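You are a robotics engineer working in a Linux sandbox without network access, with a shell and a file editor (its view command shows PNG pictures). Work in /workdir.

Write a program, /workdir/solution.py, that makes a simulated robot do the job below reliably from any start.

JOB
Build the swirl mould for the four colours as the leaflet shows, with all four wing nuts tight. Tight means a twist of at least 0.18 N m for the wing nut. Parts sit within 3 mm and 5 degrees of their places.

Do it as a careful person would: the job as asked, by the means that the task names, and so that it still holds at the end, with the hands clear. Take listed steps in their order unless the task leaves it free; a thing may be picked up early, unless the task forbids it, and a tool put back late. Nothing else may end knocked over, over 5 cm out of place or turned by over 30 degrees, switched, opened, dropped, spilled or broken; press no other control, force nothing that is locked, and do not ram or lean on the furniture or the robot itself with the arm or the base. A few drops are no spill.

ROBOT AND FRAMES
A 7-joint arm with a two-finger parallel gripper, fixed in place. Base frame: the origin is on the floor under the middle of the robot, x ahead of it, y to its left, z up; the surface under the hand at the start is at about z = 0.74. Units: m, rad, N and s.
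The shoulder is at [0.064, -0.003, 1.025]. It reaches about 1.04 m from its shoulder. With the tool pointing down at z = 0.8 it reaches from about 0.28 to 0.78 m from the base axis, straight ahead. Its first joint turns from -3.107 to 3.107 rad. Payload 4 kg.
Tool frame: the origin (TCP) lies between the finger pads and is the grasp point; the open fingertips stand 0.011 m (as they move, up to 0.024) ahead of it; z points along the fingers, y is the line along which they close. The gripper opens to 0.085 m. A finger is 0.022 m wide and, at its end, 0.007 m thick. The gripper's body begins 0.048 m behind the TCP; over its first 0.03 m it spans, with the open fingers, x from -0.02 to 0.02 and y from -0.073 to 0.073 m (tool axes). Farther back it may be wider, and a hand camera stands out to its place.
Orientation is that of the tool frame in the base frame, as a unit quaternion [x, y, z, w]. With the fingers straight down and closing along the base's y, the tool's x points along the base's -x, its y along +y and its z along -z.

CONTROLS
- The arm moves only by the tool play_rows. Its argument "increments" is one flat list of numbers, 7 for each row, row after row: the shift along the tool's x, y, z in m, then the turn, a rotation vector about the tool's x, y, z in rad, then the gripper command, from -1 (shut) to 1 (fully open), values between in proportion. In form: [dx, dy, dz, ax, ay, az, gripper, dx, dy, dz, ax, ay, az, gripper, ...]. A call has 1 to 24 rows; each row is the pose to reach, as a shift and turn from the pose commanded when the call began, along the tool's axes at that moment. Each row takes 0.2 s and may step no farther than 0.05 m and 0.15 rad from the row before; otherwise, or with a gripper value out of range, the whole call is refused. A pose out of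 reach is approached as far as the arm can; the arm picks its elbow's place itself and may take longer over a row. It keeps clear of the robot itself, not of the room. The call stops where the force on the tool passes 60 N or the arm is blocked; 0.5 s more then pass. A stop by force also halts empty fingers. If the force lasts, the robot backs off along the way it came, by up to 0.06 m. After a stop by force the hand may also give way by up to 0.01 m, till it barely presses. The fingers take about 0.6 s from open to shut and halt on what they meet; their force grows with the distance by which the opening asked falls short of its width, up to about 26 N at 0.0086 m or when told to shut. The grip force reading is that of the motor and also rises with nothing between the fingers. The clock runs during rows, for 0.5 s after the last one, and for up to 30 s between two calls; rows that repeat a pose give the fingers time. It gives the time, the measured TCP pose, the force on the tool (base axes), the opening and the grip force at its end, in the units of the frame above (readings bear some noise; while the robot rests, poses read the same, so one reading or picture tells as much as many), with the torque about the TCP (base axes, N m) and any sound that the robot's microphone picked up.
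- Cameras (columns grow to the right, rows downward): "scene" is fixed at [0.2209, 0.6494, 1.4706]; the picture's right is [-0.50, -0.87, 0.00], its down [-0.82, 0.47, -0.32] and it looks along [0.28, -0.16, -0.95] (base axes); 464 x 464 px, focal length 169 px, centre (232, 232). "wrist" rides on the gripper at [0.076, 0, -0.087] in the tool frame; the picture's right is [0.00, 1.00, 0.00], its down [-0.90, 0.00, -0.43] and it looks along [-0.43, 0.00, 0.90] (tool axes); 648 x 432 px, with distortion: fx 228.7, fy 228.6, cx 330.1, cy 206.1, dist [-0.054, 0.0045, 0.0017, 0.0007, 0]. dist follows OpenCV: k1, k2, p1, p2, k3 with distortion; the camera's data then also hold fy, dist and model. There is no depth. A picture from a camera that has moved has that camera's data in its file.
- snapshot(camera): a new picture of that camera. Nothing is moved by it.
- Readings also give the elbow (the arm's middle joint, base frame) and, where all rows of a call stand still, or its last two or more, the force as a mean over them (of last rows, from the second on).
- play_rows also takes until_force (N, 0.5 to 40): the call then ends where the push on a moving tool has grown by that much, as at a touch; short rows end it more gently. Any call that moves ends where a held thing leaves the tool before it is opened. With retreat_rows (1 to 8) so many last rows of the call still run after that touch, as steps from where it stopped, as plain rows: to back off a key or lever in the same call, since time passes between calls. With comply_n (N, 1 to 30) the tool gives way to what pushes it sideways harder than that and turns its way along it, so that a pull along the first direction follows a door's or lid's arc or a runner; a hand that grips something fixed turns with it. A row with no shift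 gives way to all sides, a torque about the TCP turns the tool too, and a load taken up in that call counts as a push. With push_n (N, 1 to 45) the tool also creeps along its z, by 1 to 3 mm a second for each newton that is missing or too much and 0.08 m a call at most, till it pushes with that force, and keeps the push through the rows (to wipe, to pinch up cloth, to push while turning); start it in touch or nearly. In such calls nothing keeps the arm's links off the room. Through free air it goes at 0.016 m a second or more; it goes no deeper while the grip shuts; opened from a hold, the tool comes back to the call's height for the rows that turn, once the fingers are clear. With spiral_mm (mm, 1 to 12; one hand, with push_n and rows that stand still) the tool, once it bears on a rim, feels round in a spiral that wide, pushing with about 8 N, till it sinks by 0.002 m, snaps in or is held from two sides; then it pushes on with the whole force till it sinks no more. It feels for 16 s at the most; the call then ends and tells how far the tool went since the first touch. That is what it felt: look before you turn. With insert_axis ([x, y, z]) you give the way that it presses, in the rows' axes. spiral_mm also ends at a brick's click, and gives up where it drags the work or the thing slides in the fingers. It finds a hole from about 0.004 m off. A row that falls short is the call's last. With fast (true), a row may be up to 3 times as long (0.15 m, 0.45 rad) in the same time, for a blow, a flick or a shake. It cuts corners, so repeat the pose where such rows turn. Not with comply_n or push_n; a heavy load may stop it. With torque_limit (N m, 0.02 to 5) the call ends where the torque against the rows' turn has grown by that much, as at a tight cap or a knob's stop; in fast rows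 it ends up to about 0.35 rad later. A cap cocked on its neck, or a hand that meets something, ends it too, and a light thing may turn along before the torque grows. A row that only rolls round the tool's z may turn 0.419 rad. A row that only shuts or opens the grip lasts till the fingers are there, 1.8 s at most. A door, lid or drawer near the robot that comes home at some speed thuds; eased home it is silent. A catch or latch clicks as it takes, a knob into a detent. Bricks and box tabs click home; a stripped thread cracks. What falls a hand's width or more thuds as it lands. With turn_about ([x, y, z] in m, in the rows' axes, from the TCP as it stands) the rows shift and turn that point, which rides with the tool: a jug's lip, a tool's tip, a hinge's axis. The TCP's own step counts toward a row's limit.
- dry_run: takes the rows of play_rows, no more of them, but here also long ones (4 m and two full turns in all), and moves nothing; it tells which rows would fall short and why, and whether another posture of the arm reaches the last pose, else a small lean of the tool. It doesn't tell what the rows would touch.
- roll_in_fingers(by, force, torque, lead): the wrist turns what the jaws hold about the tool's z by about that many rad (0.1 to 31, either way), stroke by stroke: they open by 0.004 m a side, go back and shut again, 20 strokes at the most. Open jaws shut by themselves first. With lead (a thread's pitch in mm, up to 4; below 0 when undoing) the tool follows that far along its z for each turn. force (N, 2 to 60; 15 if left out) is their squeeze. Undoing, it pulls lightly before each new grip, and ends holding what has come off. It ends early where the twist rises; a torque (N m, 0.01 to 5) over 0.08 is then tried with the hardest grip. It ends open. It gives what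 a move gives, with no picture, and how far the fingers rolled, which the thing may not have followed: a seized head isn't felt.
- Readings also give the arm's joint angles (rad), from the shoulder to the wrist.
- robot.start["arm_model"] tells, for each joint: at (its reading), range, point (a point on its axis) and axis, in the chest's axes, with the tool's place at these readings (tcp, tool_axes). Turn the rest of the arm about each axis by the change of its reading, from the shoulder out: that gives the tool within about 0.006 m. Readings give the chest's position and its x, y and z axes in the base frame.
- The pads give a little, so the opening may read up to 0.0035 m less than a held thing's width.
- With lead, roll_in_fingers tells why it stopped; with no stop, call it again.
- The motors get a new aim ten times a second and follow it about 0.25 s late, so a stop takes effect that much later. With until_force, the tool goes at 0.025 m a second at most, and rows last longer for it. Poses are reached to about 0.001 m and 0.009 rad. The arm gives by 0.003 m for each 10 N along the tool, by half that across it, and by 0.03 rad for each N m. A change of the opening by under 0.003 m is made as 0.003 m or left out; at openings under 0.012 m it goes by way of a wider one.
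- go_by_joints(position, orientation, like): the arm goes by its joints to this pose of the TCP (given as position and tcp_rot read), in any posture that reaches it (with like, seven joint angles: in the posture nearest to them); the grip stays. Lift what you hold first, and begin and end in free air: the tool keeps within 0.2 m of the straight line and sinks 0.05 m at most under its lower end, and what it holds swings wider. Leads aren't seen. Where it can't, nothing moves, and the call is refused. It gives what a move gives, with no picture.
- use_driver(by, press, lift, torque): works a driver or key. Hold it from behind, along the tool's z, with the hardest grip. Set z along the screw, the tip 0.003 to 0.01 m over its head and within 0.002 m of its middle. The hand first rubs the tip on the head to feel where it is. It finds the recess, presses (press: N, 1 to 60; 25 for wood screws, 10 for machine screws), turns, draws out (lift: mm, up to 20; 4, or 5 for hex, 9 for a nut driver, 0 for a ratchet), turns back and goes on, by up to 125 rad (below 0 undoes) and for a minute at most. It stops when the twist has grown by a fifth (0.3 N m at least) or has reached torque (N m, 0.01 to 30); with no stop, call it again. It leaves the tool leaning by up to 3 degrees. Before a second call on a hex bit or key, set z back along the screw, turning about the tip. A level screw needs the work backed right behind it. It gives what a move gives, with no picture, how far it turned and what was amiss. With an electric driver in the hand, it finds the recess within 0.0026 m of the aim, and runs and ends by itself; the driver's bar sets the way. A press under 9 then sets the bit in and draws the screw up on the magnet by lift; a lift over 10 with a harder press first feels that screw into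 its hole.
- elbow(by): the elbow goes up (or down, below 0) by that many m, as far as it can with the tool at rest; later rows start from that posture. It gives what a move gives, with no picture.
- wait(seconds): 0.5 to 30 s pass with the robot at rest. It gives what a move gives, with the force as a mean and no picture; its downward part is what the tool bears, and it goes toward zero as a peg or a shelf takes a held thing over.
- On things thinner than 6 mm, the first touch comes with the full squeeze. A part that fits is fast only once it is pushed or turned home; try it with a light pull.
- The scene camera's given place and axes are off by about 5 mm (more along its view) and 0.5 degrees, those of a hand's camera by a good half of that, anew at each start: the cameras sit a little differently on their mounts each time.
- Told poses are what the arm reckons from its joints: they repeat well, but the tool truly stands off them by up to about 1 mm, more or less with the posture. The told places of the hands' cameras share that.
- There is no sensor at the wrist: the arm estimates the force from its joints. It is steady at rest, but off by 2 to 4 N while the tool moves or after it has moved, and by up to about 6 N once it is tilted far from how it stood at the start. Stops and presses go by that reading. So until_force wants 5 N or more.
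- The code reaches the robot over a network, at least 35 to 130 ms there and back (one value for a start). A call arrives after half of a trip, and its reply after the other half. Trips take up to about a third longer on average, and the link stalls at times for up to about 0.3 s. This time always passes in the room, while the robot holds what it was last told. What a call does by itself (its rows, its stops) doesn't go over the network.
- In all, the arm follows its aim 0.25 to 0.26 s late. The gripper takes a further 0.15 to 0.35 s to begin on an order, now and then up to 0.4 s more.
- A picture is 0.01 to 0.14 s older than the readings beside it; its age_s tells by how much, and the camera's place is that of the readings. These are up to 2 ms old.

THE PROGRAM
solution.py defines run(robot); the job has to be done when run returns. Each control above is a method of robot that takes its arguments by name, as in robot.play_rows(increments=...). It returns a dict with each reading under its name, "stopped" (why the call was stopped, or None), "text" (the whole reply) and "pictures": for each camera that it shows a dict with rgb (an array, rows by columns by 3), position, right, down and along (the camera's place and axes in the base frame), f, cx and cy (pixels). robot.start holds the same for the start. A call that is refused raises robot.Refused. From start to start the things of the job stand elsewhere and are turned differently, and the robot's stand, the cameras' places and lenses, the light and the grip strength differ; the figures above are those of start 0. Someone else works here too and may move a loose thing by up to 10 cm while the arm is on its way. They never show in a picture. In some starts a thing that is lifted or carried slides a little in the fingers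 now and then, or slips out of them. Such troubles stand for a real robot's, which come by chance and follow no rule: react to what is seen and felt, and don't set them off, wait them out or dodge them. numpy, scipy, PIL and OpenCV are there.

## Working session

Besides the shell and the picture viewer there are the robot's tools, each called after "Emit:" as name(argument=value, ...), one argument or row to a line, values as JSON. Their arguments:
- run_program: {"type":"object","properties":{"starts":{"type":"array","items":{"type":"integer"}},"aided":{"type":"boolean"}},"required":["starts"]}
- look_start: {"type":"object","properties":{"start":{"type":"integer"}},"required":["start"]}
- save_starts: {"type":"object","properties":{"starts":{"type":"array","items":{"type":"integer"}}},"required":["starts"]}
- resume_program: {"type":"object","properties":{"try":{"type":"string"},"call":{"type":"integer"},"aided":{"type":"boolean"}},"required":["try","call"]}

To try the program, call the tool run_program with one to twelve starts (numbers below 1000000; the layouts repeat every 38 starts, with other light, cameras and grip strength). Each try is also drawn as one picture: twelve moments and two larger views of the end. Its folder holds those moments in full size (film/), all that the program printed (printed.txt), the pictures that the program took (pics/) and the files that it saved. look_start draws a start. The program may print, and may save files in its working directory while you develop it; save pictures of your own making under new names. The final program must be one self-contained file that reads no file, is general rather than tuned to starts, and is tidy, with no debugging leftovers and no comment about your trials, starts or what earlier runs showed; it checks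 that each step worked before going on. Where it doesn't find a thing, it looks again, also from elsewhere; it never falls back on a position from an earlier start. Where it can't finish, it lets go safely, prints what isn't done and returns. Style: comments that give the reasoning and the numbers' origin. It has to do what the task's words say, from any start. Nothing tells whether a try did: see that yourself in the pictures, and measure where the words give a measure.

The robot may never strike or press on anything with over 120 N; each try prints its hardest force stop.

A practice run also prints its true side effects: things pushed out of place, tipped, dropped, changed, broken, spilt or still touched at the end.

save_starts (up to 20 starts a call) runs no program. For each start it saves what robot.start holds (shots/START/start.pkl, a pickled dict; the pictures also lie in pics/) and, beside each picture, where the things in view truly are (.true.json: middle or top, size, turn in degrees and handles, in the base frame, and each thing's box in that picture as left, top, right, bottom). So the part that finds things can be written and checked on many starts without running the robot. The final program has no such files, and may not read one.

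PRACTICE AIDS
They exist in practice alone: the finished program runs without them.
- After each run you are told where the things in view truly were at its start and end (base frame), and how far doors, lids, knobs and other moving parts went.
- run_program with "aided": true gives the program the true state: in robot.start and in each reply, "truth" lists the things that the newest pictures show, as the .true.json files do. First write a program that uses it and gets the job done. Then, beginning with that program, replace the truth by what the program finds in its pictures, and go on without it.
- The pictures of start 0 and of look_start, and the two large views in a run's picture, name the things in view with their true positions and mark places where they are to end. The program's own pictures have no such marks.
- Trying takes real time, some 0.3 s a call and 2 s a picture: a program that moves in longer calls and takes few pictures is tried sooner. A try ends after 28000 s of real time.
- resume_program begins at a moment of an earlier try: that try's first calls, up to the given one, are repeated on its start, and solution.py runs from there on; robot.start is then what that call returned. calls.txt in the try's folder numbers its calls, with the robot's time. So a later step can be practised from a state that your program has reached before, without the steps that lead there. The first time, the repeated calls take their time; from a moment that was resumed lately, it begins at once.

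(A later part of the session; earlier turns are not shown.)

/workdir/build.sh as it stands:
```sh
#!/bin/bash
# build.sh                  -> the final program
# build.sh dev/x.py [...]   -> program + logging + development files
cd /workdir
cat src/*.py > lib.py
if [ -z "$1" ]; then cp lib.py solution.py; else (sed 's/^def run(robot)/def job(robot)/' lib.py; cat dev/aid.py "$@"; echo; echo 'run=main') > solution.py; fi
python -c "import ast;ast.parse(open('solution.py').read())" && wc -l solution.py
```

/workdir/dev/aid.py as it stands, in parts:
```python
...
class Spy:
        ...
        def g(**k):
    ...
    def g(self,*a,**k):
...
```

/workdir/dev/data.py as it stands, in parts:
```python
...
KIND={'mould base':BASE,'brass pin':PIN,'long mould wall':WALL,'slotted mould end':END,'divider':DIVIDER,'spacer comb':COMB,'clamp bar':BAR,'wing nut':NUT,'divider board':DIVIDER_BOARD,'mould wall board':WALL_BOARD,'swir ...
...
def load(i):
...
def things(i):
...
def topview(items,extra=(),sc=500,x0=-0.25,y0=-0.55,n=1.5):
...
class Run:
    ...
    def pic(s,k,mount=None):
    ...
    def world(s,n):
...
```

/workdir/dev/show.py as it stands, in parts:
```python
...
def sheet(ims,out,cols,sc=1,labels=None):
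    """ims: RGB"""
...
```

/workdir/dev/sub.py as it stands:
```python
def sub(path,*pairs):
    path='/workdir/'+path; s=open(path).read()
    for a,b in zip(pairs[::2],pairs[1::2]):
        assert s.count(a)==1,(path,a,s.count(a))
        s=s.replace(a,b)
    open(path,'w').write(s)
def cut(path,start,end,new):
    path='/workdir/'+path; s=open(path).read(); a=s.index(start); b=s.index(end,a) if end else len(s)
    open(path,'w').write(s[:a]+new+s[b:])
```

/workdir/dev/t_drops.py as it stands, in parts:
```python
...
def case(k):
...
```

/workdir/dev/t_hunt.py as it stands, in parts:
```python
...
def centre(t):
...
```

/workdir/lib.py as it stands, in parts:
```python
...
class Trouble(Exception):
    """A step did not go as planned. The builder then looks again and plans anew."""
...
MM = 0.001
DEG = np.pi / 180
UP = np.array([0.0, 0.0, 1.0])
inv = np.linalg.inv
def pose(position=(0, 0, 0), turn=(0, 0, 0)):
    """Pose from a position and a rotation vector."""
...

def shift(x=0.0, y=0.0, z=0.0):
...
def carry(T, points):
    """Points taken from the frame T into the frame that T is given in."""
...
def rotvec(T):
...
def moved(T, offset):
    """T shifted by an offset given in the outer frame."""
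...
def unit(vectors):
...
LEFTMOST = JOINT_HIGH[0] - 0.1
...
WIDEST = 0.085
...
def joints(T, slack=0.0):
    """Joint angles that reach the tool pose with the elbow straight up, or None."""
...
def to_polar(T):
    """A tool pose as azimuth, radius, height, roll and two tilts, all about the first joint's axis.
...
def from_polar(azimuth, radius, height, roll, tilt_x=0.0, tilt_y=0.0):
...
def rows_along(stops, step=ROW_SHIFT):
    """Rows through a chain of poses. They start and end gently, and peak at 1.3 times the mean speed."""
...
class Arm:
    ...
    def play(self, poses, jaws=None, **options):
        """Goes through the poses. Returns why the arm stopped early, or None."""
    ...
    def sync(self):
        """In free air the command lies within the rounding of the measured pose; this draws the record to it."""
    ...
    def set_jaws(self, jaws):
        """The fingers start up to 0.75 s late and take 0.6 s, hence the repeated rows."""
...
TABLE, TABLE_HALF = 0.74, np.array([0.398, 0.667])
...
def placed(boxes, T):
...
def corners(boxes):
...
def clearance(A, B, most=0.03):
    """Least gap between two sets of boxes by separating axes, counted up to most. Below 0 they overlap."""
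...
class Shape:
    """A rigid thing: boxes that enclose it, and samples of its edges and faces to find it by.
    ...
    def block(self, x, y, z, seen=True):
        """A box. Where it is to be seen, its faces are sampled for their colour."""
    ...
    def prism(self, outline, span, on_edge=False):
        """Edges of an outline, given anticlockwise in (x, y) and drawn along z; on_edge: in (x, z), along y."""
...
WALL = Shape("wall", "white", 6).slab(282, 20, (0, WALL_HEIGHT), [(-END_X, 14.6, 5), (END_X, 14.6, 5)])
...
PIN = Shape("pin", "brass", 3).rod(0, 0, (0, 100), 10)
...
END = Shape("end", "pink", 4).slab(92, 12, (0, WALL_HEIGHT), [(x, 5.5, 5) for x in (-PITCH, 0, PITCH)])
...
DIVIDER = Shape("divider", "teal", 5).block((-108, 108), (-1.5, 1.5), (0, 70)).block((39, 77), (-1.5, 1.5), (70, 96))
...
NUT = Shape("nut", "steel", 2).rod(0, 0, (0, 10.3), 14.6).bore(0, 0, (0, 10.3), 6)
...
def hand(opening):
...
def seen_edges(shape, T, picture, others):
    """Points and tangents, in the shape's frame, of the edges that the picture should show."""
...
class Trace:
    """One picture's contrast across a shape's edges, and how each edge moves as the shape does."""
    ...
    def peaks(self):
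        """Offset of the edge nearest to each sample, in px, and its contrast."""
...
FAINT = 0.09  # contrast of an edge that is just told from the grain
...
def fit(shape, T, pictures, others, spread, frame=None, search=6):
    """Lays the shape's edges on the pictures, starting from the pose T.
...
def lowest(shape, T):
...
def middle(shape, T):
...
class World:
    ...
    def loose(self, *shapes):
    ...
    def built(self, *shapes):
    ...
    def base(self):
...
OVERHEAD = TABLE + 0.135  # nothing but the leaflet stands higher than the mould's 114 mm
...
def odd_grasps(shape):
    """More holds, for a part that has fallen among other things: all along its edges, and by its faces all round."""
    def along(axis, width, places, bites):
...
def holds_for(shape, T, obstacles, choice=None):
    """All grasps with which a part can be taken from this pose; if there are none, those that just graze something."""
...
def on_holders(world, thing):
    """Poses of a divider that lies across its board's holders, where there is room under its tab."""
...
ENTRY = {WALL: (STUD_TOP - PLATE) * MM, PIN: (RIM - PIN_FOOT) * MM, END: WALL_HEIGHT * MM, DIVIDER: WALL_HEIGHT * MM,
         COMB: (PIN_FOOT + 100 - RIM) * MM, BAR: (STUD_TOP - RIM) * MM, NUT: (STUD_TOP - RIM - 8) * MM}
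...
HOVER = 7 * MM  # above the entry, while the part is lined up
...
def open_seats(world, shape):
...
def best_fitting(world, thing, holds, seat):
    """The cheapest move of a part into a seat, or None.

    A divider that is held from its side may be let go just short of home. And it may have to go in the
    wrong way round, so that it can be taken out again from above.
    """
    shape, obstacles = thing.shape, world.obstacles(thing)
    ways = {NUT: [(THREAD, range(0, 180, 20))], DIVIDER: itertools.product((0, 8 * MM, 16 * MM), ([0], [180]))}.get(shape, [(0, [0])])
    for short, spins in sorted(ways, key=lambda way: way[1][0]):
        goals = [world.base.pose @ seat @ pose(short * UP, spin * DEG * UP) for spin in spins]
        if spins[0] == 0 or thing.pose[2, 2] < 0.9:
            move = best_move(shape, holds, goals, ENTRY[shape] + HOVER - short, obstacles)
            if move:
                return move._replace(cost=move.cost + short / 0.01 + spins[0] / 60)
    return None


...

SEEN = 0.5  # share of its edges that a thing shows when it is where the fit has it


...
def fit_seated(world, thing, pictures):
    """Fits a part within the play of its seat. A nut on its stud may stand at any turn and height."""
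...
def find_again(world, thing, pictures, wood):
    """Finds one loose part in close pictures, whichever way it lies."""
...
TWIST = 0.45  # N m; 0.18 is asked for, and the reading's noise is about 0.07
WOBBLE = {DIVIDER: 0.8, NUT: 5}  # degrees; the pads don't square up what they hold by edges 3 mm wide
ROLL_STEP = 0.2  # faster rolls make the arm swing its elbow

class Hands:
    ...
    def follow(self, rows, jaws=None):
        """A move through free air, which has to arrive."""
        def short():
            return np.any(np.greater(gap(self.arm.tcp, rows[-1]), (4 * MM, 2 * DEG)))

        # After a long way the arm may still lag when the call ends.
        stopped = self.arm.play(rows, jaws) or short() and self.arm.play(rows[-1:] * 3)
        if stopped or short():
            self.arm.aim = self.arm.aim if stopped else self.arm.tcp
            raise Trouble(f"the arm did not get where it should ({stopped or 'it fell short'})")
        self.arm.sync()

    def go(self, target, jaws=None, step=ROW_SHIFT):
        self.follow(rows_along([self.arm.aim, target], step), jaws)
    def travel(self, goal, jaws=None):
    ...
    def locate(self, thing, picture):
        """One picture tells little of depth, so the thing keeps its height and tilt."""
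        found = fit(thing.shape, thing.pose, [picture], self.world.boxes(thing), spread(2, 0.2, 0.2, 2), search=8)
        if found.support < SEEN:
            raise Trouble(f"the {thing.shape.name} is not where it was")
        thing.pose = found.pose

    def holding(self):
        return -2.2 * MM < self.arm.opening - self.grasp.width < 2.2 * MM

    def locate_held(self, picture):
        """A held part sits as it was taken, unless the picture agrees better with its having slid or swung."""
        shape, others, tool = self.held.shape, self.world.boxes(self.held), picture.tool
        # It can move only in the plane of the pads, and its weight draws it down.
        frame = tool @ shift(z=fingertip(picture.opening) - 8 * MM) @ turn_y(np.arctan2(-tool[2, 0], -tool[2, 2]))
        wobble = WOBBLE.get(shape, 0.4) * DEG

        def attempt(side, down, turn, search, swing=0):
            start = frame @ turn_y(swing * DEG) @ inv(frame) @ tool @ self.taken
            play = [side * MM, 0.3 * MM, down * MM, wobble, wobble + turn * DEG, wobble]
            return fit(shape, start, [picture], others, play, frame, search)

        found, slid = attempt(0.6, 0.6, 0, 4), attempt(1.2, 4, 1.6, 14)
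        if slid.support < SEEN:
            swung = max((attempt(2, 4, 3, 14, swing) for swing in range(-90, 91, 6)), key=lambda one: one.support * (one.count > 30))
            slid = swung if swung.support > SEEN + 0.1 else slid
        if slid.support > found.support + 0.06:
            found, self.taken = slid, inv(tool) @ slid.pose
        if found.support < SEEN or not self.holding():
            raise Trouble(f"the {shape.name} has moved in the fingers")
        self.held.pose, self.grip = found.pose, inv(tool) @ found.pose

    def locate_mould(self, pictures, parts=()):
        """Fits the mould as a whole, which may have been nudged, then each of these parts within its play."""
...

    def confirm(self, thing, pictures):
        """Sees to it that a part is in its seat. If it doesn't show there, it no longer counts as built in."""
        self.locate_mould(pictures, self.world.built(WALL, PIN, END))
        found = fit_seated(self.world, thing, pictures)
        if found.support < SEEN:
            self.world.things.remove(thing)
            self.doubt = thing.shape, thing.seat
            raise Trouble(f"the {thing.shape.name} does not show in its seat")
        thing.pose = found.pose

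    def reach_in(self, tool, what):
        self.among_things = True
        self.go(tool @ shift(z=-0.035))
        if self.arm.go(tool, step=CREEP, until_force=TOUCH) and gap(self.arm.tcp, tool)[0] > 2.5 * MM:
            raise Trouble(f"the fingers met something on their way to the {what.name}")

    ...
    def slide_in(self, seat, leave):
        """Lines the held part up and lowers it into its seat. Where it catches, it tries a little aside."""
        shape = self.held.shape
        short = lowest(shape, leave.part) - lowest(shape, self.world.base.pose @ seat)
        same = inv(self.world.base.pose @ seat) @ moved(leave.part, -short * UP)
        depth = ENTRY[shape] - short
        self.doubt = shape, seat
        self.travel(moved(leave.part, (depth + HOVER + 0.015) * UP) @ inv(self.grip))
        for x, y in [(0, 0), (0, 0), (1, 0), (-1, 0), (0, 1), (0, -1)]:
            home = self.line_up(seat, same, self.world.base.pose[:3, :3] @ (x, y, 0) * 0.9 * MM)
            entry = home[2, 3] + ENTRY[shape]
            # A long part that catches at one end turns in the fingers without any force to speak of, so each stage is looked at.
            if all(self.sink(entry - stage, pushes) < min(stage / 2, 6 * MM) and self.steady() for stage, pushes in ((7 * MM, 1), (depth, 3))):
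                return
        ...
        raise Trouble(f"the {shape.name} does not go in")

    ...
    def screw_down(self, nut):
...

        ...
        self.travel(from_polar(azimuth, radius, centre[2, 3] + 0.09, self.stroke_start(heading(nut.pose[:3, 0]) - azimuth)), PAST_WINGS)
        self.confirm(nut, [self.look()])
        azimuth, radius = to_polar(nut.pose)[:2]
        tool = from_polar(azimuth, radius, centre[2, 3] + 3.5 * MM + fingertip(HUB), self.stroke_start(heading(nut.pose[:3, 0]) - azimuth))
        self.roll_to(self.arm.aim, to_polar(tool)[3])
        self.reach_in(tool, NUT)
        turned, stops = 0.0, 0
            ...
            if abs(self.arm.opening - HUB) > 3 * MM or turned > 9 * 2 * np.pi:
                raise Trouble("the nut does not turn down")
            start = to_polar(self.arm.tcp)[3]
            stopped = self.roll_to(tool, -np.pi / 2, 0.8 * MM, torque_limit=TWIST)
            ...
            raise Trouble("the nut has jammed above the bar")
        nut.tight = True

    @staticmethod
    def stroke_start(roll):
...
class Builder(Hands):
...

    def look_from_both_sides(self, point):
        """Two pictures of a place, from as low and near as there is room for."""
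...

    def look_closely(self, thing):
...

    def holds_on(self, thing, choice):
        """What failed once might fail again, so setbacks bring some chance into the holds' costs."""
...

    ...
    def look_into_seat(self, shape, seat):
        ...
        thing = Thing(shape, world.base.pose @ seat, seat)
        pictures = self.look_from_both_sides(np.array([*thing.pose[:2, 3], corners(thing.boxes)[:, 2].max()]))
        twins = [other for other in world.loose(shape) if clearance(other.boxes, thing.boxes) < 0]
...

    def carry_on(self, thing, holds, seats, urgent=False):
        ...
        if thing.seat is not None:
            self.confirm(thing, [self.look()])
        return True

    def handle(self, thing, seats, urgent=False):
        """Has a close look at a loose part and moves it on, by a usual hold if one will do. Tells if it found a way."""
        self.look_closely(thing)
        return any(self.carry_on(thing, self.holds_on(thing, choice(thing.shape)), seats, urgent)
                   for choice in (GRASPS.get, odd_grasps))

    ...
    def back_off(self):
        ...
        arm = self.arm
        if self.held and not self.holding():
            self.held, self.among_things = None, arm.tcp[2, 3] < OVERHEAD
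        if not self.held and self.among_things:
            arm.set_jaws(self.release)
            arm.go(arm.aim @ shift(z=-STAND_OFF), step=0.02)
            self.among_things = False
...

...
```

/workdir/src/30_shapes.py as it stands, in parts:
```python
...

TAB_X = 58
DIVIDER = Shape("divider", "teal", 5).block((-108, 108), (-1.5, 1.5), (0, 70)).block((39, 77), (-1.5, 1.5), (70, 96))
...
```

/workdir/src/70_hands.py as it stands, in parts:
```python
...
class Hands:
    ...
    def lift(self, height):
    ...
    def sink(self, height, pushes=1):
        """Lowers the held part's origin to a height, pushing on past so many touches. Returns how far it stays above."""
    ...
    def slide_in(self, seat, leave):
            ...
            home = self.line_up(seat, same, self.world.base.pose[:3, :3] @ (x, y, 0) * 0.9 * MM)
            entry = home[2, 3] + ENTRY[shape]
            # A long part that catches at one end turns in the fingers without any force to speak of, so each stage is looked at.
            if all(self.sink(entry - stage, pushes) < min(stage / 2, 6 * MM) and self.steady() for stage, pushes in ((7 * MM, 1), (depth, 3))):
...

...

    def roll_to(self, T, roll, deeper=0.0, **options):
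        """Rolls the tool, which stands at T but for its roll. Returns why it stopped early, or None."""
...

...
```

```bash
cd /workdir/dev; cat > tmp.py <<'E'
from sub import *
sub('src/65_stock.py',
"SEEN = 0.5  # share of its edges that a thing shows when it is where the fit has it\n",
"""# The share of its edges that a thing shows where the fit has it: mostly over 0.6, by chance 0.3 or so.
# Less will do for the mould and for a part in the fingers, which are known to be there.
SEEN, GLIMPSED = 0.5, 0.38
""")
sub('src/60_mould.py',
"(0, 8 * MM, 16 * MM)","np.arange(0, 33, 8) * MM",
"""may be let go just short of home. And it may have to go in the
    wrong way round, so that it can be taken out again from above.""",
"""may be let go short of home, clear of the other tabs, to slide the rest.
    And it may have to go in the wrong way round, so that it can be taken out again from above.""")
sub('src/70_hands.py',
"WOBBLE = {DIVIDER: 0.8, NUT: 5}  # degrees; the pads don't square up what they hold by edges 3 mm wide\n",
"""# The pads don't square up what they hold by edges 3 mm wide. In degrees: as taken, and after a push.
WOBBLE = {DIVIDER: (0.8, 2.5), NUT: (5, 5)}
# Where a part catches, it is tried again so much aside, in steps of 0.9 mm. All parts have about 1 mm of play.
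NUDGES = [(0, 0), (0, 0), (0, 1), (0, -1), (1, 0), (-1, 0), (1, 1), (-1, -1), (1, -1), (-1, 1)]
""",
"""        # After a long way the arm may still lag when the call ends.
        stopped = self.arm.play(rows, jaws) or short() and self.arm.play(rows[-1:] * 3)
""","""        stopped = self.arm.play(rows, jaws)
        # After a long way the arm may still lag. And a stop by force may have shifted its command, which shows only now.
        for _ in range(2):
            if not stopped and short():
                stopped = self.arm.play(rows_along([self.arm.aim, rows[-1]]) + rows[-1:])
                self.arm.sync()
""",
"""        return -2.2 * MM < self.arm.opening - self.grasp.width < 2.2 * MM
""","""        \"\"\"The pads give a little, and a part that sits askew spreads them.\"\"\"
        return -2.2 * MM < self.arm.opening - self.grasp.width < 3.5 * MM
""",
"""        wobble = WOBBLE.get(shape, 0.4) * DEG

        def attempt(side, down, turn, search, swing=0):
""","""        little, much = np.array(WOBBLE.get(shape, (0.4, 0.4))) * DEG

        def attempt(side, down, wobble, turn, search, swing=0):
""",
"attempt(0.6, 0.6, 0, 4), attempt(1.2, 4, 1.6, 14)","attempt(0.6, 0.6, little, 0, 4), attempt(1.2, 4, much, 1.6, 14)",
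"attempt(2, 4, 3, 14, swing) for swing in range(-90, 91, 6)), key=lambda one: one.support * (one.count > 30))",
"attempt(2, 4, much, 3, 14, swing) for swing in range(-90, 91, 6)),\n                        key=lambda one: one.support * (one.count > 30))",
"if found.support < SEEN or not self.holding():","if found.support < GLIMPSED or not self.holding():",
"""        if found.support < SEEN:
            raise Trouble("the mould is not where it was")""","""        if found.support < GLIMPSED:
            raise Trouble("the mould is not where it was")""",
"for x, y in [(0, 0), (0, 0), (1, 0), (-1, 0), (0, 1), (0, -1)]:","for x, y in NUDGES:",
"""        self.confirm(nut, [self.look()])
        azimuth, radius = to_polar(nut.pose)[:2]
""","""        self.locate_mould([self.look()], [nut])
        azimuth, radius = to_polar(nut.pose)[:2]
""",
"""                raise Trouble("the nut does not turn down")
""","""                raise self.unseat(nut, "does not turn down")
""",
"""        self.confirm(nut, [self.look()])
        if nut.pose[2, 3] > centre[2, 3] + 2.5 * MM:
            raise Trouble("the nut has jammed above the bar")
        nut.tight = True
""","""        nut.tight = True
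        self.confirm(nut)
""")
cut('src/70_hands.py','    def confirm(self','    def reach_in(','''    def look_from_both_sides(self, thing):
        """Two pictures of a part, from as low and near as there is room for."""
        azimuth, radius = to_polar(pose(middle(thing.shape, thing.pose)))[:2]
        top, obstacles = min(corners(thing.boxes)[:, 2].max(), OVERHEAD), self.world.obstacles()
        rolls = np.linspace(1, -1, 7) * np.copysign(80 * DEG, to_polar(self.arm.tcp)[3])
        for above, back in sorted(itertools.product(np.arange(0.06, 0.22, 0.02), np.arange(0, 0.32, 0.02)), key=sum):
            poses = [from_polar(min(azimuth, LEFTMOST), radius - np.copysign(back, radius - 0.45), top + above, roll) for roll in rolls]
            if all(joints(T) is not None and clearance(placed(hand(WIDEST), T), obstacles) > 0.025 for T in poses):
                self.travel(poses[0], WIDEST)
                first = self.look()
                self.follow(rows_along(poses))
                return [first, self.look()]
        raise Trouble("there is no room for a closer look")

    def confirm(self, thing):
        """Sees to it that a part is in its seat, and a tight nut down on its bar.

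        Steel on steel hardly shows from some sides, so if one picture isn't enough, two others are taken.
        """
        for look in (lambda: [self.look()], lambda: self.look_from_both_sides(thing)):
            pictures = look()
            self.locate_mould(pictures, self.world.built(WALL, PIN, END))
            found = fit_seated(self.world, thing, pictures)
            raised = lowest(thing.shape, found.pose) - (self.world.base.pose @ thing.seat)[2, 3]
            if found.support > SEEN and (raised < 2.5 * MM or not thing.tight):
                thing.pose = found.pose
                return
        raise self.unseat(thing, "does not show in its seat")

    def unseat(self, thing, why):
        """The part no longer counts as built in, till its seat has been looked into. Returns the trouble to raise."""
        self.world.things.remove(thing)
        self.doubt = thing.shape, thing.seat
        return Trouble(f"the {thing.shape.name} {why}")

''')
cut('src/80_builder.py','    def look_from_both_sides(','    def holds_on(','')
sub('src/80_builder.py',
"self.look_from_both_sides(np.array([*thing.pose[:2, 3], corners(thing.boxes)[:, 2].max()]))","self.look_from_both_sides(thing)",
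"self.confirm(thing, [self.look()])","self.confirm(thing)",
"        self.look_closely(thing)\n","        find_again(self.world, thing, self.look_from_both_sides(thing), self.wood)\n",
"""        if self.held and not self.holding():
            self.held, self.among_things = None, arm.tcp[2, 3] < OVERHEAD
""","""        if self.held and not self.holding():
            arm.set_jaws(0)
            if arm.opening < 1.5 * MM:  # half of the thinnest part
                self.held, self.among_things = None, arm.tcp[2, 3] < OVERHEAD
""")
E
python tmp.py; cd ..; ./build.sh dev/full.py; cd dev; cat > tmp.py <<'E'
from data import *
import lib
r=Run('027_start29')
class H(Hands):
    def __init__(s): pass
    def holding(s): return True
w=r.world(max(n for n in r.states if n<392))
fs={f['k']:f for f in r.fits[::-1] if f['shape'] is DIVIDER}
h=H(); h.world=w; h.held=min(w.loose(DIVIDER),key=lambda t:np.linalg.norm(t.pose[:3,3]-fs[126]['T'][:3,3])); h.taken=inv(r.pic(127).tool)@fs[127]['T']; t0=h.taken
_fit=fit
def f2(*a,**k):
    o=_fit(*a,**k); print(f'{o.support:.2f}',end=' '); return o
lib.fit=f2
for k in [127,128,129,130]+list(range(143,153)):
    print(k,end=' '); h.locate_held(r.pic(k)); d=inv(t0)@h.grip
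    tr=min((t for t in r.truth[k] if t['name']=='divider'),key=lambda t:np.linalg.norm(t['centre']-middle(DIVIDER,h.held.pose)))
    print(np.round(d[:3,3]/MM,1),np.round(rotvec(d)/DEG,1),'err',np.round((middle(DIVIDER,h.held.pose)-tr['centre'])/MM,1),tr['tilt'],round(np.degrees(np.arccos(h.held.pose[2,2])),1))
E
OMP_NUM_THREADS=1 python tmp.py
```

```text
2445 solution.py
127 0.79 0.82 [-0.3 -1.  -0.3] [-0.4  0.1  0.2] err [ 0.6 -1.  -0.4] 0 0.4
128 0.71 0.75 [-0.1 -0.9 -0.2] [-0.4  0.   0.3] err [ 1.  -0.8 -0.5] 0 0.5
129 0.73 0.76 [ 0.1 -0.9 -0.1] [-0.4 -0.1  0.3] err [ 0.8 -1.5 -0.1] 0 0.0
130 0.73 0.75 [-0.7 -1.   0.4] [-0.4  0.4  0.4] err [ 0.6 -1.1 -0.7] 2 1.7
143 0.27 0.71 [-7.  -2.4  3.9] [-0.5  5.   0.7] err [-0.4  1.  -1.9] 4 4.8
144 0.76 0.78 [-6.9 -2.4  4. ] [-0.3  4.8  0.5] err [-0.3 -0.6 -1. ] 3 3.0
145 0.69 0.68 [-7.  -2.4  3.9] [-0.4  4.9  0.6] err [ 0.3 -0.6 -0.8] 3 3.6
146 0.76 0.79 [-7.2 -2.5  3.7] [-0.6  5.1  0.7] err [-0.4 -0.7 -1.3] 3 3.3
147 0.73 0.73 [-6.9 -2.5  3.9] [-0.5  4.9  0.6] err [ 0.2 -1.5 -1.9] 3 3.0
148 0.72 0.73 [-8.7 -4.   5.5] [-1.2  6.2  0.8] err [ 0.1 -0.8 -0.8] 6 5.9
149 0.74 0.72 [-8.6 -4.   5.4] [-1.2  6.1  0.8] err [ 0.3 -1.  -1.2] 4 3.9
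150 0.72 0.77 [-8.6 -4.   5.4] [-1.2  6.1  0.8] err [-0.5 -1.5 -1.5] 4 3.9
151 0.71 0.70 [-8.6 -3.9  5.4] [-1.2  6.1  0.8] err [-0.6 -0.9 -1.5] 3 3.5
152 0.73 0.75 [-8.4 -3.9  5.3] [-1.2  6.   0.9] err [-0.5 -1.4 -1.4] 3 3.3
```

```bash
cd /workdir/dev; cat > tmp.py <<'E'
from sub import *
cut('src/70_hands.py',"            entry = home[2, 3] + ENTRY[shape]\n","    def roll_to(",'''            entry = moved(home, ENTRY[shape] * UP)
            if self.goes_in(entry, 7 * MM, 1) and self.goes_in(entry, depth, 3):
                return
            self.lift(entry[2, 3] + HOVER - self.held.pose[2, 3])
        raise Trouble(f"the {shape.name} does not go in")

    def goes_in(self, entry, depth, pushes):
        """Lowers the held part so far past its entry, and looks whether all its corners came along.

        A long part that catches at one end tilts the hand, or itself, with no force to speak of.
        """
        self.sink(entry[2, 3] - depth, pushes)
        self.locate_held(self.look())
        sunk = (corners(placed(self.held.shape.boxes, entry)) - corners(self.held.boxes))[:, 2].min()
        return sunk > max(depth / 2, depth - 6 * MM)

''')
E
python tmp.py; cd ..; ./build.sh dev/full.py; cd dev; cat > tmp.py <<'E'
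from data import *
import glob
R=[]
for d in sorted(glob.glob('/workdir/runs/02[567]*')):
    r=Run(d.split('/')[-1])
    ks=sorted({f['k'] for f in r.fits if f['shape'] is DIVIDER and f['axes'] is not None}&{f['k'] for f in r.fits if f['shape'] is END})
    rows=[]
    for k in ks:
        F=[f for f in r.fits if f['k']==k]
        dv=[f for f in F if f['shape'] is DIVIDER]; dv=dv[1] if dv[1]['support']>dv[0]['support']+0.06 else dv[0]
        en=[f for f in F if f['shape'] is END]
        def err(f,name):
            m=middle(f['shape'],f['out']); c=[t for t in r.truth[k] if t['name']==name]
            if not c: return np.full(3,np.nan)
            e=min((m-t['centre'] for t in c),key=np.linalg.norm)
            return e if np.linalg.norm(e)<0.01 else np.full(3,np.nan)
        tool=r.meta[k][0]; ax=np.c_[unit(tool[:3,0]*(1,1,0)),dv['out'][:3,0],UP]
        e=(err(dv,'divider')-np.mean([err(f,'slotted mould end') for f in en],0))@ax/MM
        if np.isfinite(e).all(): rows.append(e)
    if rows: print(d[-11:],len(rows),np.round(np.mean(rows,0),1),np.round(np.std(rows,0),1)); R.append(np.mean(rows,0))
print(np.mean(R,0),np.std(R,0))
E
OMP_NUM_THREADS=1 python tmp.py
```

```text
2448 solution.py
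026_start58 26 [-0.5  0.4 -1.6] [0.4 0.5 0.4]
026_start59 7 [-0.1  0.9 -0.3] [0.2 0.4 0.5]
026_start61 6 [-0.5  0.7 -0.7] [0.5 0.1 0.3]
026_start62 9 [ 0.2  0.7 -0.8] [0.6 0.4 0.6]
027_start15 12 [-0.6  0.6 -0.7] [0.5 0.4 0.4]
027_start16 7 [-0.2  0.6 -0.9] [0.3 0.4 0.7]
027_start25 7 [-0.4  0.7 -0.7] [0.3 0.7 0.3]
027_start26 8 [ 0.1  0.7 -1.6] [0.4 0.2 0.6]
027_start27 9 [-0.4  0.7 -1.3] [0.3 0.4 0.8]
027_start29 16 [-0.9  1.7 -2.1] [0.7 1.2 1.2]
027_start30 7 [-0.3  0.7 -1.4] [0.6 0.5 1. ]
027_start32 9 [-0.3  0.8 -1.1] [0.4 0.4 0.4]
[-0.341  0.77  -1.104] [0.298 0.315 0.47 ]
```

```bash
cd /workdir/dev; cat > tmp.py <<'E'
from data import *
import glob,collections
R=collections.defaultdict(list); sizes={}
for d in sorted(glob.glob('/workdir/runs/02[567]*')):
    r=Run(d.split('/')[-1])
    for k in sorted({f['k'] for f in r.fits if f['axes'] is not None}):
        F=[f for f in r.fits if f['k']==k and f['axes'] is not None]
        if not any(f['k']==k and f['shape'].name=='mould' for f in r.fits): continue
        f=F[1] if F[1]['support']>F[0]['support']+0.06 else F[0]
        sh=f['shape']; c=[t for t in r.truth[k] if KIND.get(t['name']) is sh]
        if not c: continue
        m=middle(sh,f['out']); t=min(c,key=lambda t:np.linalg.norm(m-t['centre']))
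        if np.linalg.norm(m-t['centre'])>0.004: continue
        sizes[sh.name]=t['size']
        tool=r.meta[k][0]
        ax=np.c_[unit(tool[:3,0]*(1,1,0)),unit(tool[:3,1]*(1,1,0)),UP]
        if sh is DIVIDER: ax[:,1]=f['out'][:3,0]
        mo=[g for g in r.fits if g['k']==k and g['shape'].name=='mould'][0]; b=[t for t in r.truth[k] if t['name']=='mould base']
        eb=(mo['out'][:3,3]-np.r_[b[0]['centre'][:2],TABLE]) if b else np.full(3,np.nan)
        R[sh.name].append(np.r_[(m-t['centre'])@ax,(middle(sh,f['T'])-t['centre'])@ax,eb@ax,(tool[:3,3]-t['centre'])@ax]/MM)
print(sizes)
for k,v in R.items(): print(k,len(v),'\n ',np.round(np.nanmean(v,0),2),'\n ',np.round(np.nanstd(v,0),2))
E
OMP_NUM_THREADS=1 python tmp.py
```

```text
{'bar': [0.03, 0.126, 0.008], 'wall': [0.282, 0.02, 0.07], 'pin': [0.01, 0.01, 0.1], 'end': [0.092, 0.012, 0.07], 'divider': [0.216, 0.003, 0.096], 'comb': [0.126, 0.022, 0.028], 'nut': [0.035, 0.015, 0.021]}
bar 43 
  [-0.48  0.31 -0.53 -0.32  0.31 -0.04 -0.26  0.31 -0.01 -1.82  0.32 20.93] 
  [0.47 0.6  0.62 0.54 0.59 0.79 0.5  0.67 0.27 7.4  0.59 0.87]
wall 51 
  [-0.29  0.03  0.08 -0.14  0.03  0.32 -0.32  0.01 -0.07  0.13  0.03 28.6 ] 
  [0.63 0.32 0.69 0.67 0.32 1.33 0.77 0.52 0.06 3.88 0.33 1.84]
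pin 53 
  [-0.71  0.02 -0.3  -0.53  0.06 -0.08 -0.5   0.03 -0.11 -0.94  0.   64.4 ] 
  [0.69 0.36 1.   0.72 0.4  0.87 0.55 0.56 0.19 1.44 0.44 0.63]
end 54 
  [-0.32  0.25  0.05 -0.15  0.25  0.17 -0.38  0.26  0.02  0.18  0.25 34.58] 
  [0.42 0.6  0.41 0.42 0.6  0.6  0.47 0.56 0.27 1.41 0.59 0.96]
divider 118 
  [-0.58  0.57 -0.98 -0.04  0.79 -0.68 -0.17 -0.08  0.16 -0.59 58.61 49.43] 
  [0.46 0.72 0.74 0.74 0.74 1.24 0.45 0.59 0.23 1.48 0.72 1.66]
comb 19 
  [-0.24  0.47  0.   -0.01  0.48  0.66 -0.22  0.51  0.27 -0.36  0.49 29.59] 
  [0.46 0.69 0.57 0.45 0.7  1.28 0.47 0.57 0.37 0.86 0.78 1.33]
nut 78 
  [-0.23  0.15 -0.61 -0.01  0.17 -0.74 -0.05  0.13 -0.02 -8.45  0.15 11.36] 
  [ 0.57  0.55  0.59  0.58  0.55  0.65  0.58  0.7   0.46 10.81  0.55  7.79]
```

```bash
cd /workdir/dev; cat > tmp.py <<'E'
from data import *
import glob,collections,sys
def outline(p):
    tx,tw,h,top,L,th=p
    s=Shape("divider","teal",5).block((-L,L),(-th,th),(0,h)).block((tx-tw,tx+tw),(-th,th),(h,top))
    a,b=tx+tw,tx-tw
    return s.prism([(-L,0),(L,0),(L,h),(a,h),(a,top-4),(a-4,top),(b+4,top),(b,top-4),(b,h),(-L,h)],(-th,th),on_edge=True)
P0=np.array([58,19,70,96,108,1.5])
def one(d):
    r=Run(d.split('/')[-1]); out=[]
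    for f in r.fits:
        if f['shape'] is DIVIDER and len(f['ks'])==2 and f['support']>0.7 and f['out'][2,2]>0.99 and f['search']==3:
            pics=[r.pic(k) for k in f['ks']]; T=f['out']; A=[];B=[];W=[]
            for p in pics:
                pts,tan=seen_edges(DIVIDER,T,p,f['others'])
                tr=Trace(p,carry(T,pts),tan@T[:3,:3].T,T,1.75); off,c=tr.peaks()
                x,y,z=(pts/MM).T; pull=tr.pull@T[:3,:3]*MM
                tab=z>70.5; vert=abs(tan[:,2])>0.9; hor=abs(tan[:,0])>0.9
                ex=np.c_[pull[:,0]*tab,pull[:,0]*tab*np.sign(x-58),pull[:,2]*(abs(z-70)<0.1)*hor,pull[:,2]*(z>95.9),pull[:,0]*(abs(x)>107.9)*np.sign(x),pull[:,1]*np.sign(y)]
                A.append(np.c_[tr.rates*np.r_[[MM]*3,[DEG]*3],ex]);B.append(off);W.append(c**2/(c**2+FAINT**2)/(1+(off/0.7)**2))
            A,B,W=np.vstack(A),np.hstack(B),np.hstack(W)
            H=(A.T*W)@A; g=(A.T*W)@B
            H[:6,:6]+=np.diag([.1,.1,4,1,1,.1]); K=H[6:,:6]@inv(H[:6,:6]); out.append((H[6:,6:]-K@H[:6,6:],g[6:]-K@g[:6]))
    return out
O=sum((one(d) for d in sorted(glob.glob('/workdir/runs/02[67]*'))),[])
print(len(O),np.linalg.solve(sum(h for h,g in O),sum(g for h,g in O)))
for i in range(3): print(np.linalg.solve(sum(h for h,g in O[i::3]),sum(g for h,g in O[i::3])))
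E
OMP_NUM_THREADS=1 python tmp.py
```

```text
35 [ 0.499 -0.11  -0.506  0.337 -0.488 -0.052]
[ 0.51  -0.117 -0.512  0.367 -0.515 -0.049]
[ 0.489 -0.188 -0.54   0.241 -0.426 -0.089]
[ 0.518 -0.033 -0.459  0.422 -0.526 -0.016]
```

```bash
cd /workdir/dev; cat > tmp.py <<'E'
from sub import *
cut('src/30_shapes.py','TAB_X = 58','COMB = ','''TAB_X = 58.6
DIVIDER = Shape("divider", "teal", 5).block((-107.6, 107.6), (-1.5, 1.5), (0, 69.6)).block((TAB_X - 19, TAB_X + 19), (-1.5, 1.5), (69.6, 96))
TAB = [(TAB_X + x, z) for x, z in [(19, 69.6), (19, 92), (15, 96.2), (-15, 96.2), (-19, 92), (-19, 69.6)]]
DIVIDER.prism([(-107.6, 0), (107.6, 0), (107.6, 69.6), *TAB, (-107.6, 69.6)], (-1.5, 1.5), on_edge=True)

''')
E
python tmp.py; cd ..; ./build.sh dev/full.py; cd dev; cat > tmp.py <<'E'
from data import *
import glob
R=[]
for d in sorted(glob.glob('/workdir/runs/027*')):
    r=Run(d.split('/')[-1])
    ks=sorted({f['k'] for f in r.fits if f['shape'] is DIVIDER and f['axes'] is not None}&{f['k'] for f in r.fits if f['shape'] is END})
    rows=[]
    for k in ks:
        F=[f for f in r.fits if f['k']==k]
        dv=[f for f in F if f['shape'] is DIVIDER][:2]
        for f in dv:
            o=fit(DIVIDER,f['T']@shift(-0.6*MM),[r.pic(k)],f['others'],f['spread'],f['axes'],f['search']); f['out'],f['support']=o.pose,o.support
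        dv=dv[1] if dv[1]['support']>dv[0]['support']+0.06 else dv[0]
        en=[f for f in F if f['shape'] is END]
        def err(f,name):
            m=middle(f['shape'],f['out']); c=[t for t in r.truth[k] if t['name']==name]
            if not c: return np.full(3,np.nan)
            e=min((m-t['centre'] for t in c),key=np.linalg.norm)
            return e if np.linalg.norm(e)<0.01 else np.full(3,np.nan)
        tool=r.meta[k][0]; ax=np.c_[unit(tool[:3,0]*(1,1,0)),dv['out'][:3,0],UP]
        e=(err(dv,'divider')-np.mean([err(f,'slotted mould end') for f in en],0))@ax/MM
        if np.isfinite(e).all(): rows.append(np.r_[e,dv['support']*10])
    if rows: print(d[-11:],len(rows),np.round(np.mean(rows,0),1),np.round(np.std(rows,0),1)); R.append(np.mean(rows,0))
print(np.mean(R,0),np.std(R,0))
E
OMP_NUM_THREADS=1 python tmp.py
python - <<'E'
import pickle
print(' '.join(str(r[0]) for r in pickle.load(open('/workdir/data/drops_out.pkl','rb')) if r[1]=='divider'),file=open('/tmp/dv.txt','w'))
E
cp ../data/drops_out.pkl ../data/drops_out_old.pkl; time OMP_NUM_THREADS=1 python t_drops.py $(cat /tmp/dv.txt) | grep divider
```

```text
2448 solution.py
027_start15 12 [-0.4  0.2 -0.3  9.1] [0.5 0.4 0.5 0.2]
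027_start16 7 [-0.   0.2 -0.3  9.1] [0.4 0.3 0.4 0.4]
027_start25 7 [-0.2  0.2 -0.4  8.9] [0.3 0.8 0.3 0.4]
027_start26 8 [ 0.3  0.2 -0.9  8.5] [0.3 0.3 0.7 0.3]
027_start27 9 [-0.3  0.2 -0.8  8.6] [0.2 0.3 0.6 0.3]
027_start29 16 [-0.8  1.1 -1.7  7.6] [0.7 1.1 1.3 1.2]
027_start30 7 [-0.2  0.2 -0.8  9.1] [0.5 0.3 0.7 0.4]
027_start32 9 [-0.1  0.4 -0.5  9. ] [0.3 0.4 0.5 0.3]
[-0.208  0.35  -0.717  8.754] [0.306 0.278 0.43  0.468]
divider else {'fit': 15, 'shove shove shove shove shove LOOP': 13, 'set fit': 4, 'shove shove fit': 2, 'NOMOVE': 1, 'shove shove shove fit': 1}
divider mould {'fit': 27, 'set fit': 7, 'shove NOMOVE': 4, 'NOHOLD': 3, 'Fit': 3, 'NOMOVE': 2, 'shove shove shove shove NOMOVE': 2, 'shove shove NOMOVE': 2, 'shove NOHOLD': 2, 'shove shove shove shove shove LOOP': 2, 'shove fit': 1, 'shove shove Fit': 1, 'shove shove shove shove Fit': 1, 'Set fit': 1}
real	1m41.846s
user	3m10.209s
sys	0m0.122s
```

```bash
cd /workdir/dev; cat dropsim.py; cat > tmp.py <<'E'
from t_drops import *
R=pickle.load(open('/workdir/data/drops_out.pkl','rb'))
bad=[r for r in R if r[3].split()[-1] in('LOOP','NOMOVE','NOHOLD')]
ims=[]
for k,_,where,res in bad:
    w,t=case(k); ob=w.obstacles(t)
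    H=holds_for(DIVIDER,t.pose,ob); H2=holds_for(DIVIDER,t.pose,ob,odd_grasps(DIVIDER))
    m=middle(DIVIDER,t.pose)
    print(k,where,res.split()[-1],'rho %.2f z %.0f'%(to_polar(pose(m))[1],(m[2]-TABLE)/MM),'tilt %.0f'%np.degrees(np.arccos(abs(t.pose[2,1]))),'H',len(H),len(H2),'minlean',min([round(np.degrees(np.arccos(-h.grasp.pose[2,2]))) for h in H]+[999]),'onh',len(on_holders(w,t)),'loose',len(w.loose(DIVIDER)),'seats',[round(s[1,3]/MM) for s in open_seats(w,DIVIDER)])
    im=topview([(x.shape,x.pose) for x in w.things if x is not t],[(t.boxes,(0,255,0))],sc=600,x0=-0.1,y0=-0.3,n=1.1)
    c=(int((0.8-m[1])*600),int((1.0-m[0])*600)); im=np.pad(im,((150,150),(150,150),(0,0)))[c[1]+20:c[1]+280,c[0]+20:c[0]+280]; ims.append(im)
sheet(ims,'/workdir/v.png',7,labels=[b[0] for b in bad])
E
OMP_NUM_THREADS=1 python tmp.py
```

```text
# plausible resting poses of parts dropped on their way, for testing the planner
from sim import *
import copy,os
def settle_pose(shape,T,others,rng):
    others=np.vstack([box((-2000,2000),(-2000,2000),(600,740)),others]); C=corners(shape.boxes); cm=shape.boxes[0,3] if shape is not COMB else middle(shape,np.eye(4))
    ok=lambda T:clearance(placed(shape.boxes,T),others,0.002)>=0
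    while not ok(T): T=moved(T,0.005*UP)
    def fall(T,s):
        while s>0.0002:
            if ok(moved(T,-s*UP)): T=moved(T,-s*UP)
            else: s/=2
        return T
    T=fall(T,0.008); near=others[[clearance(b[None],placed(shape.boxes,T),0.2)<0.12 for b in others]]; others=near; fails=0
    while fails<120:
        a=rng.choice([0.15,0.05,0.015]); c=carry(T,cm)
        k=rng.normal(size=3)*(1,1,0.3)*a if rng.random()<0.6 else T[:3,rng.integers(3)]*rng.normal()*a
        p=carry(T,C[rng.integers(len(C))]*rng.random()**0.3+0*cm) if rng.random()<0.7 else c
        N=moved(pose(p,k)@pose(-p)@T,rng.normal(size=3)*(1,1,0.5)*a*0.01)
        dz=carry(N,cm)[2]-c[2]
        if dz<-1e-5 and ok(N): T=fall(N,0.001); fails=0 if dz<-1e-4 else fails+1
        else: fails+=1
    return T
class Drop(Exception): pass
class Dropper(Fake):
    def put(s,leave,rise,tag):
        t,m=s.held,s.m; B=leave.part@m.grasp.pose
        rows=route(s.at,moved(B,rise*UP),np.vstack([hand(m.grasp.width),placed(t.shape.boxes,inv(m.grasp.pose))]),s.world.obstacles(t))
        if rows and not(t.shape is NUT and s.rng.random()<0.6):
            for _ in range(2):
                i=s.rng.integers(4,len(rows)); T=rows[i]@inv(m.grasp.pose)
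                if np.linalg.norm((T-t.pose)[:2,3])<0.03: continue
                T=moved(about_middle(t.shape,T,s.rng.normal(size=3)*0.15),s.rng.normal(size=3)*(1,1,0)*(0.03 if t.shape in(NUT,PIN) else 0.012))
                if s.rng.random()<0.6: T=about_middle(t.shape,T,T[:3,0]*s.rng.choice([-1,1])*s.rng.uniform(0.4,1.5))
                w=s.world; P=settle_pose(t.shape,T,w.boxes(t),s.rng)
                s.cases.append((dict(table=w.table,clutter=w.clutter,keep_out=w.keep_out,things=[(x.shape.name,P if x is t else x.pose,None if x.seat is None else (-1 if x.shape is BASE else [q is x.seat for q in SEATS[x.shape]].index(True)),x.tight,x.cleared) for x in w.things]),w.things.index(t)))
        super().put(leave,rise,tag)
def make(i):
    f=Dropper(true_world(i)); f.rng=np.random.default_rng(i); f.cases=[]
    try:
        for _ in range(40):
            if not f.step(): break
    except Trouble: pass
    return [(i,*c) for c in f.cases]
if __name__=='__main__':
    from multiprocessing import Pool
    with Pool(2) as p: C=sum(p.map(make,[0,1,2,3,4,5,6,7,8,9,10,12,13,17,18,22],1),[])
    pickle.dump(C,open('/workdir/data/drops.pkl','wb')); print(len(C))
14 mould NOMOVE rho 0.63 z 92 tilt 49 H 8 2 minlean 40 onh 0 loose 3 seats [-21, 0, 21]
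18 else LOOP rho 0.60 z 26 tilt 1 H 8 51 minlean 100 onh 24 loose 1 seats [21]
45 mould NOMOVE rho 0.64 z 110 tilt 22 H 82 58 minlean 60 onh 0 loose 3 seats [-21, 0, 21]
46 mould NOMOVE rho 0.62 z 72 tilt 26 H 0 38 minlean 999 onh 0 loose 3 seats [-21, 0, 21]
49 else LOOP rho 0.66 z 28 tilt 0 H 41 68 minlean 40 onh 24 loose 1 seats [0]
70 else LOOP rho 0.59 z 34 tilt 10 H 60 47 minlean 70 onh 0 loose 3 seats [-21, 0, 21]
71 else LOOP rho 0.61 z 25 tilt 4 H 36 20 minlean 90 onh 0 loose 3 seats [-21, 0, 21]
73 else LOOP rho 0.59 z 26 tilt 0 H 21 64 minlean 40 onh 5 loose 2 seats [-21, 21]
102 mould NOMOVE rho 0.61 z 92 tilt 1 H 15 6 minlean 80 onh 0 loose 3 seats [-21, 0, 21]
106 mould NOMOVE rho 0.56 z 98 tilt 27 H 112 19 minlean 40 onh 24 loose 1 seats [-21]
127 mould NOMOVE rho 0.62 z 78 tilt 30 H 20 47 minlean 80 onh 0 loose 3 seats [-21, 0, 21]
128 mould NOHOLD rho 0.62 z 76 tilt 29 H 40 7 minlean 70 onh 0 loose 3 seats [-21, 0, 21]
131 mould NOHOLD rho 0.69 z 45 tilt 66 H 0 0 minlean 999 onh 23 loose 1 seats [0]
154 else LOOP rho 0.67 z 23 tilt 8 H 6 8 minlean 100 onh 0 loose 3 seats [-21, 0, 21]
157 else NOMOVE rho 0.65 z 23 tilt 10 H 0 22 minlean 999 onh 6 loose 2 seats [-21, 0]
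158 else LOOP rho 0.65 z 28 tilt 10 H 23 71 minlean 80 onh 24 loose 1 seats [0]
180 mould LOOP rho 0.52 z 43 tilt 62 H 3 0 minlean 40 onh 5 loose 2 seats [-21, 0]
212 mould NOMOVE rho 0.63 z 93 tilt 11 H 18 74 minlean 90 onh 0 loose 3 seats [-21, 0, 21]
214 mould LOOP rho 0.60 z 101 tilt 26 H 0 117 minlean 999 onh 5 loose 2 seats [-21, 0]
215 else LOOP rho 0.62 z 39 tilt 22 H 102 31 minlean 40 onh 5 loose 2 seats [-21, 0]
216 else LOOP rho 0.66 z 28 tilt 0 H 8 48 minlean 100 onh 23 loose 1 seats [0]
217 else LOOP rho 0.69 z 27 tilt 10 H 6 42 minlean 100 onh 23 loose 1 seats [0]
237 else LOOP rho 0.61 z 25 tilt 15 H 38 5 minlean 80 onh 0 loose 3 seats [-21, 0, 21]
262 mould NOMOVE rho 0.55 z 108 tilt 20 H 72 68 minlean 60 onh 0 loose 3 seats [-21, 0, 21]
263 mould NOMOVE rho 0.59 z 76 tilt 36 H 24 109 minlean 100 onh 0 loose 2 seats [0, 21]
290 mould NOHOLD rho 0.65 z 47 tilt 76 H 0 0 minlean 999 onh 0 loose 3 seats [-21, 0, 21]
292 mould NOMOVE rho 0.52 z 71 tilt 36 H 22 48 minlean 40 onh 5 loose 2 seats [-21, 0]
294 else LOOP rho 0.66 z 28 tilt 0 H 24 68 minlean 100 onh 23 loose 1 seats [-21]
400 mould NOHOLD rho 0.61 z 92 tilt 45 H 63 8 minlean 50 onh 0 loose 3 seats [-21, 0, 21]
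401 mould NOHOLD rho 0.67 z 44 tilt 63 H 0 0 minlean 999 onh 0 loose 3 seats [-21, 0, 21]
403 else LOOP rho 0.63 z 28 tilt 7 H 53 38 minlean 60 onh 5 loose 2 seats [-21, 0]
```

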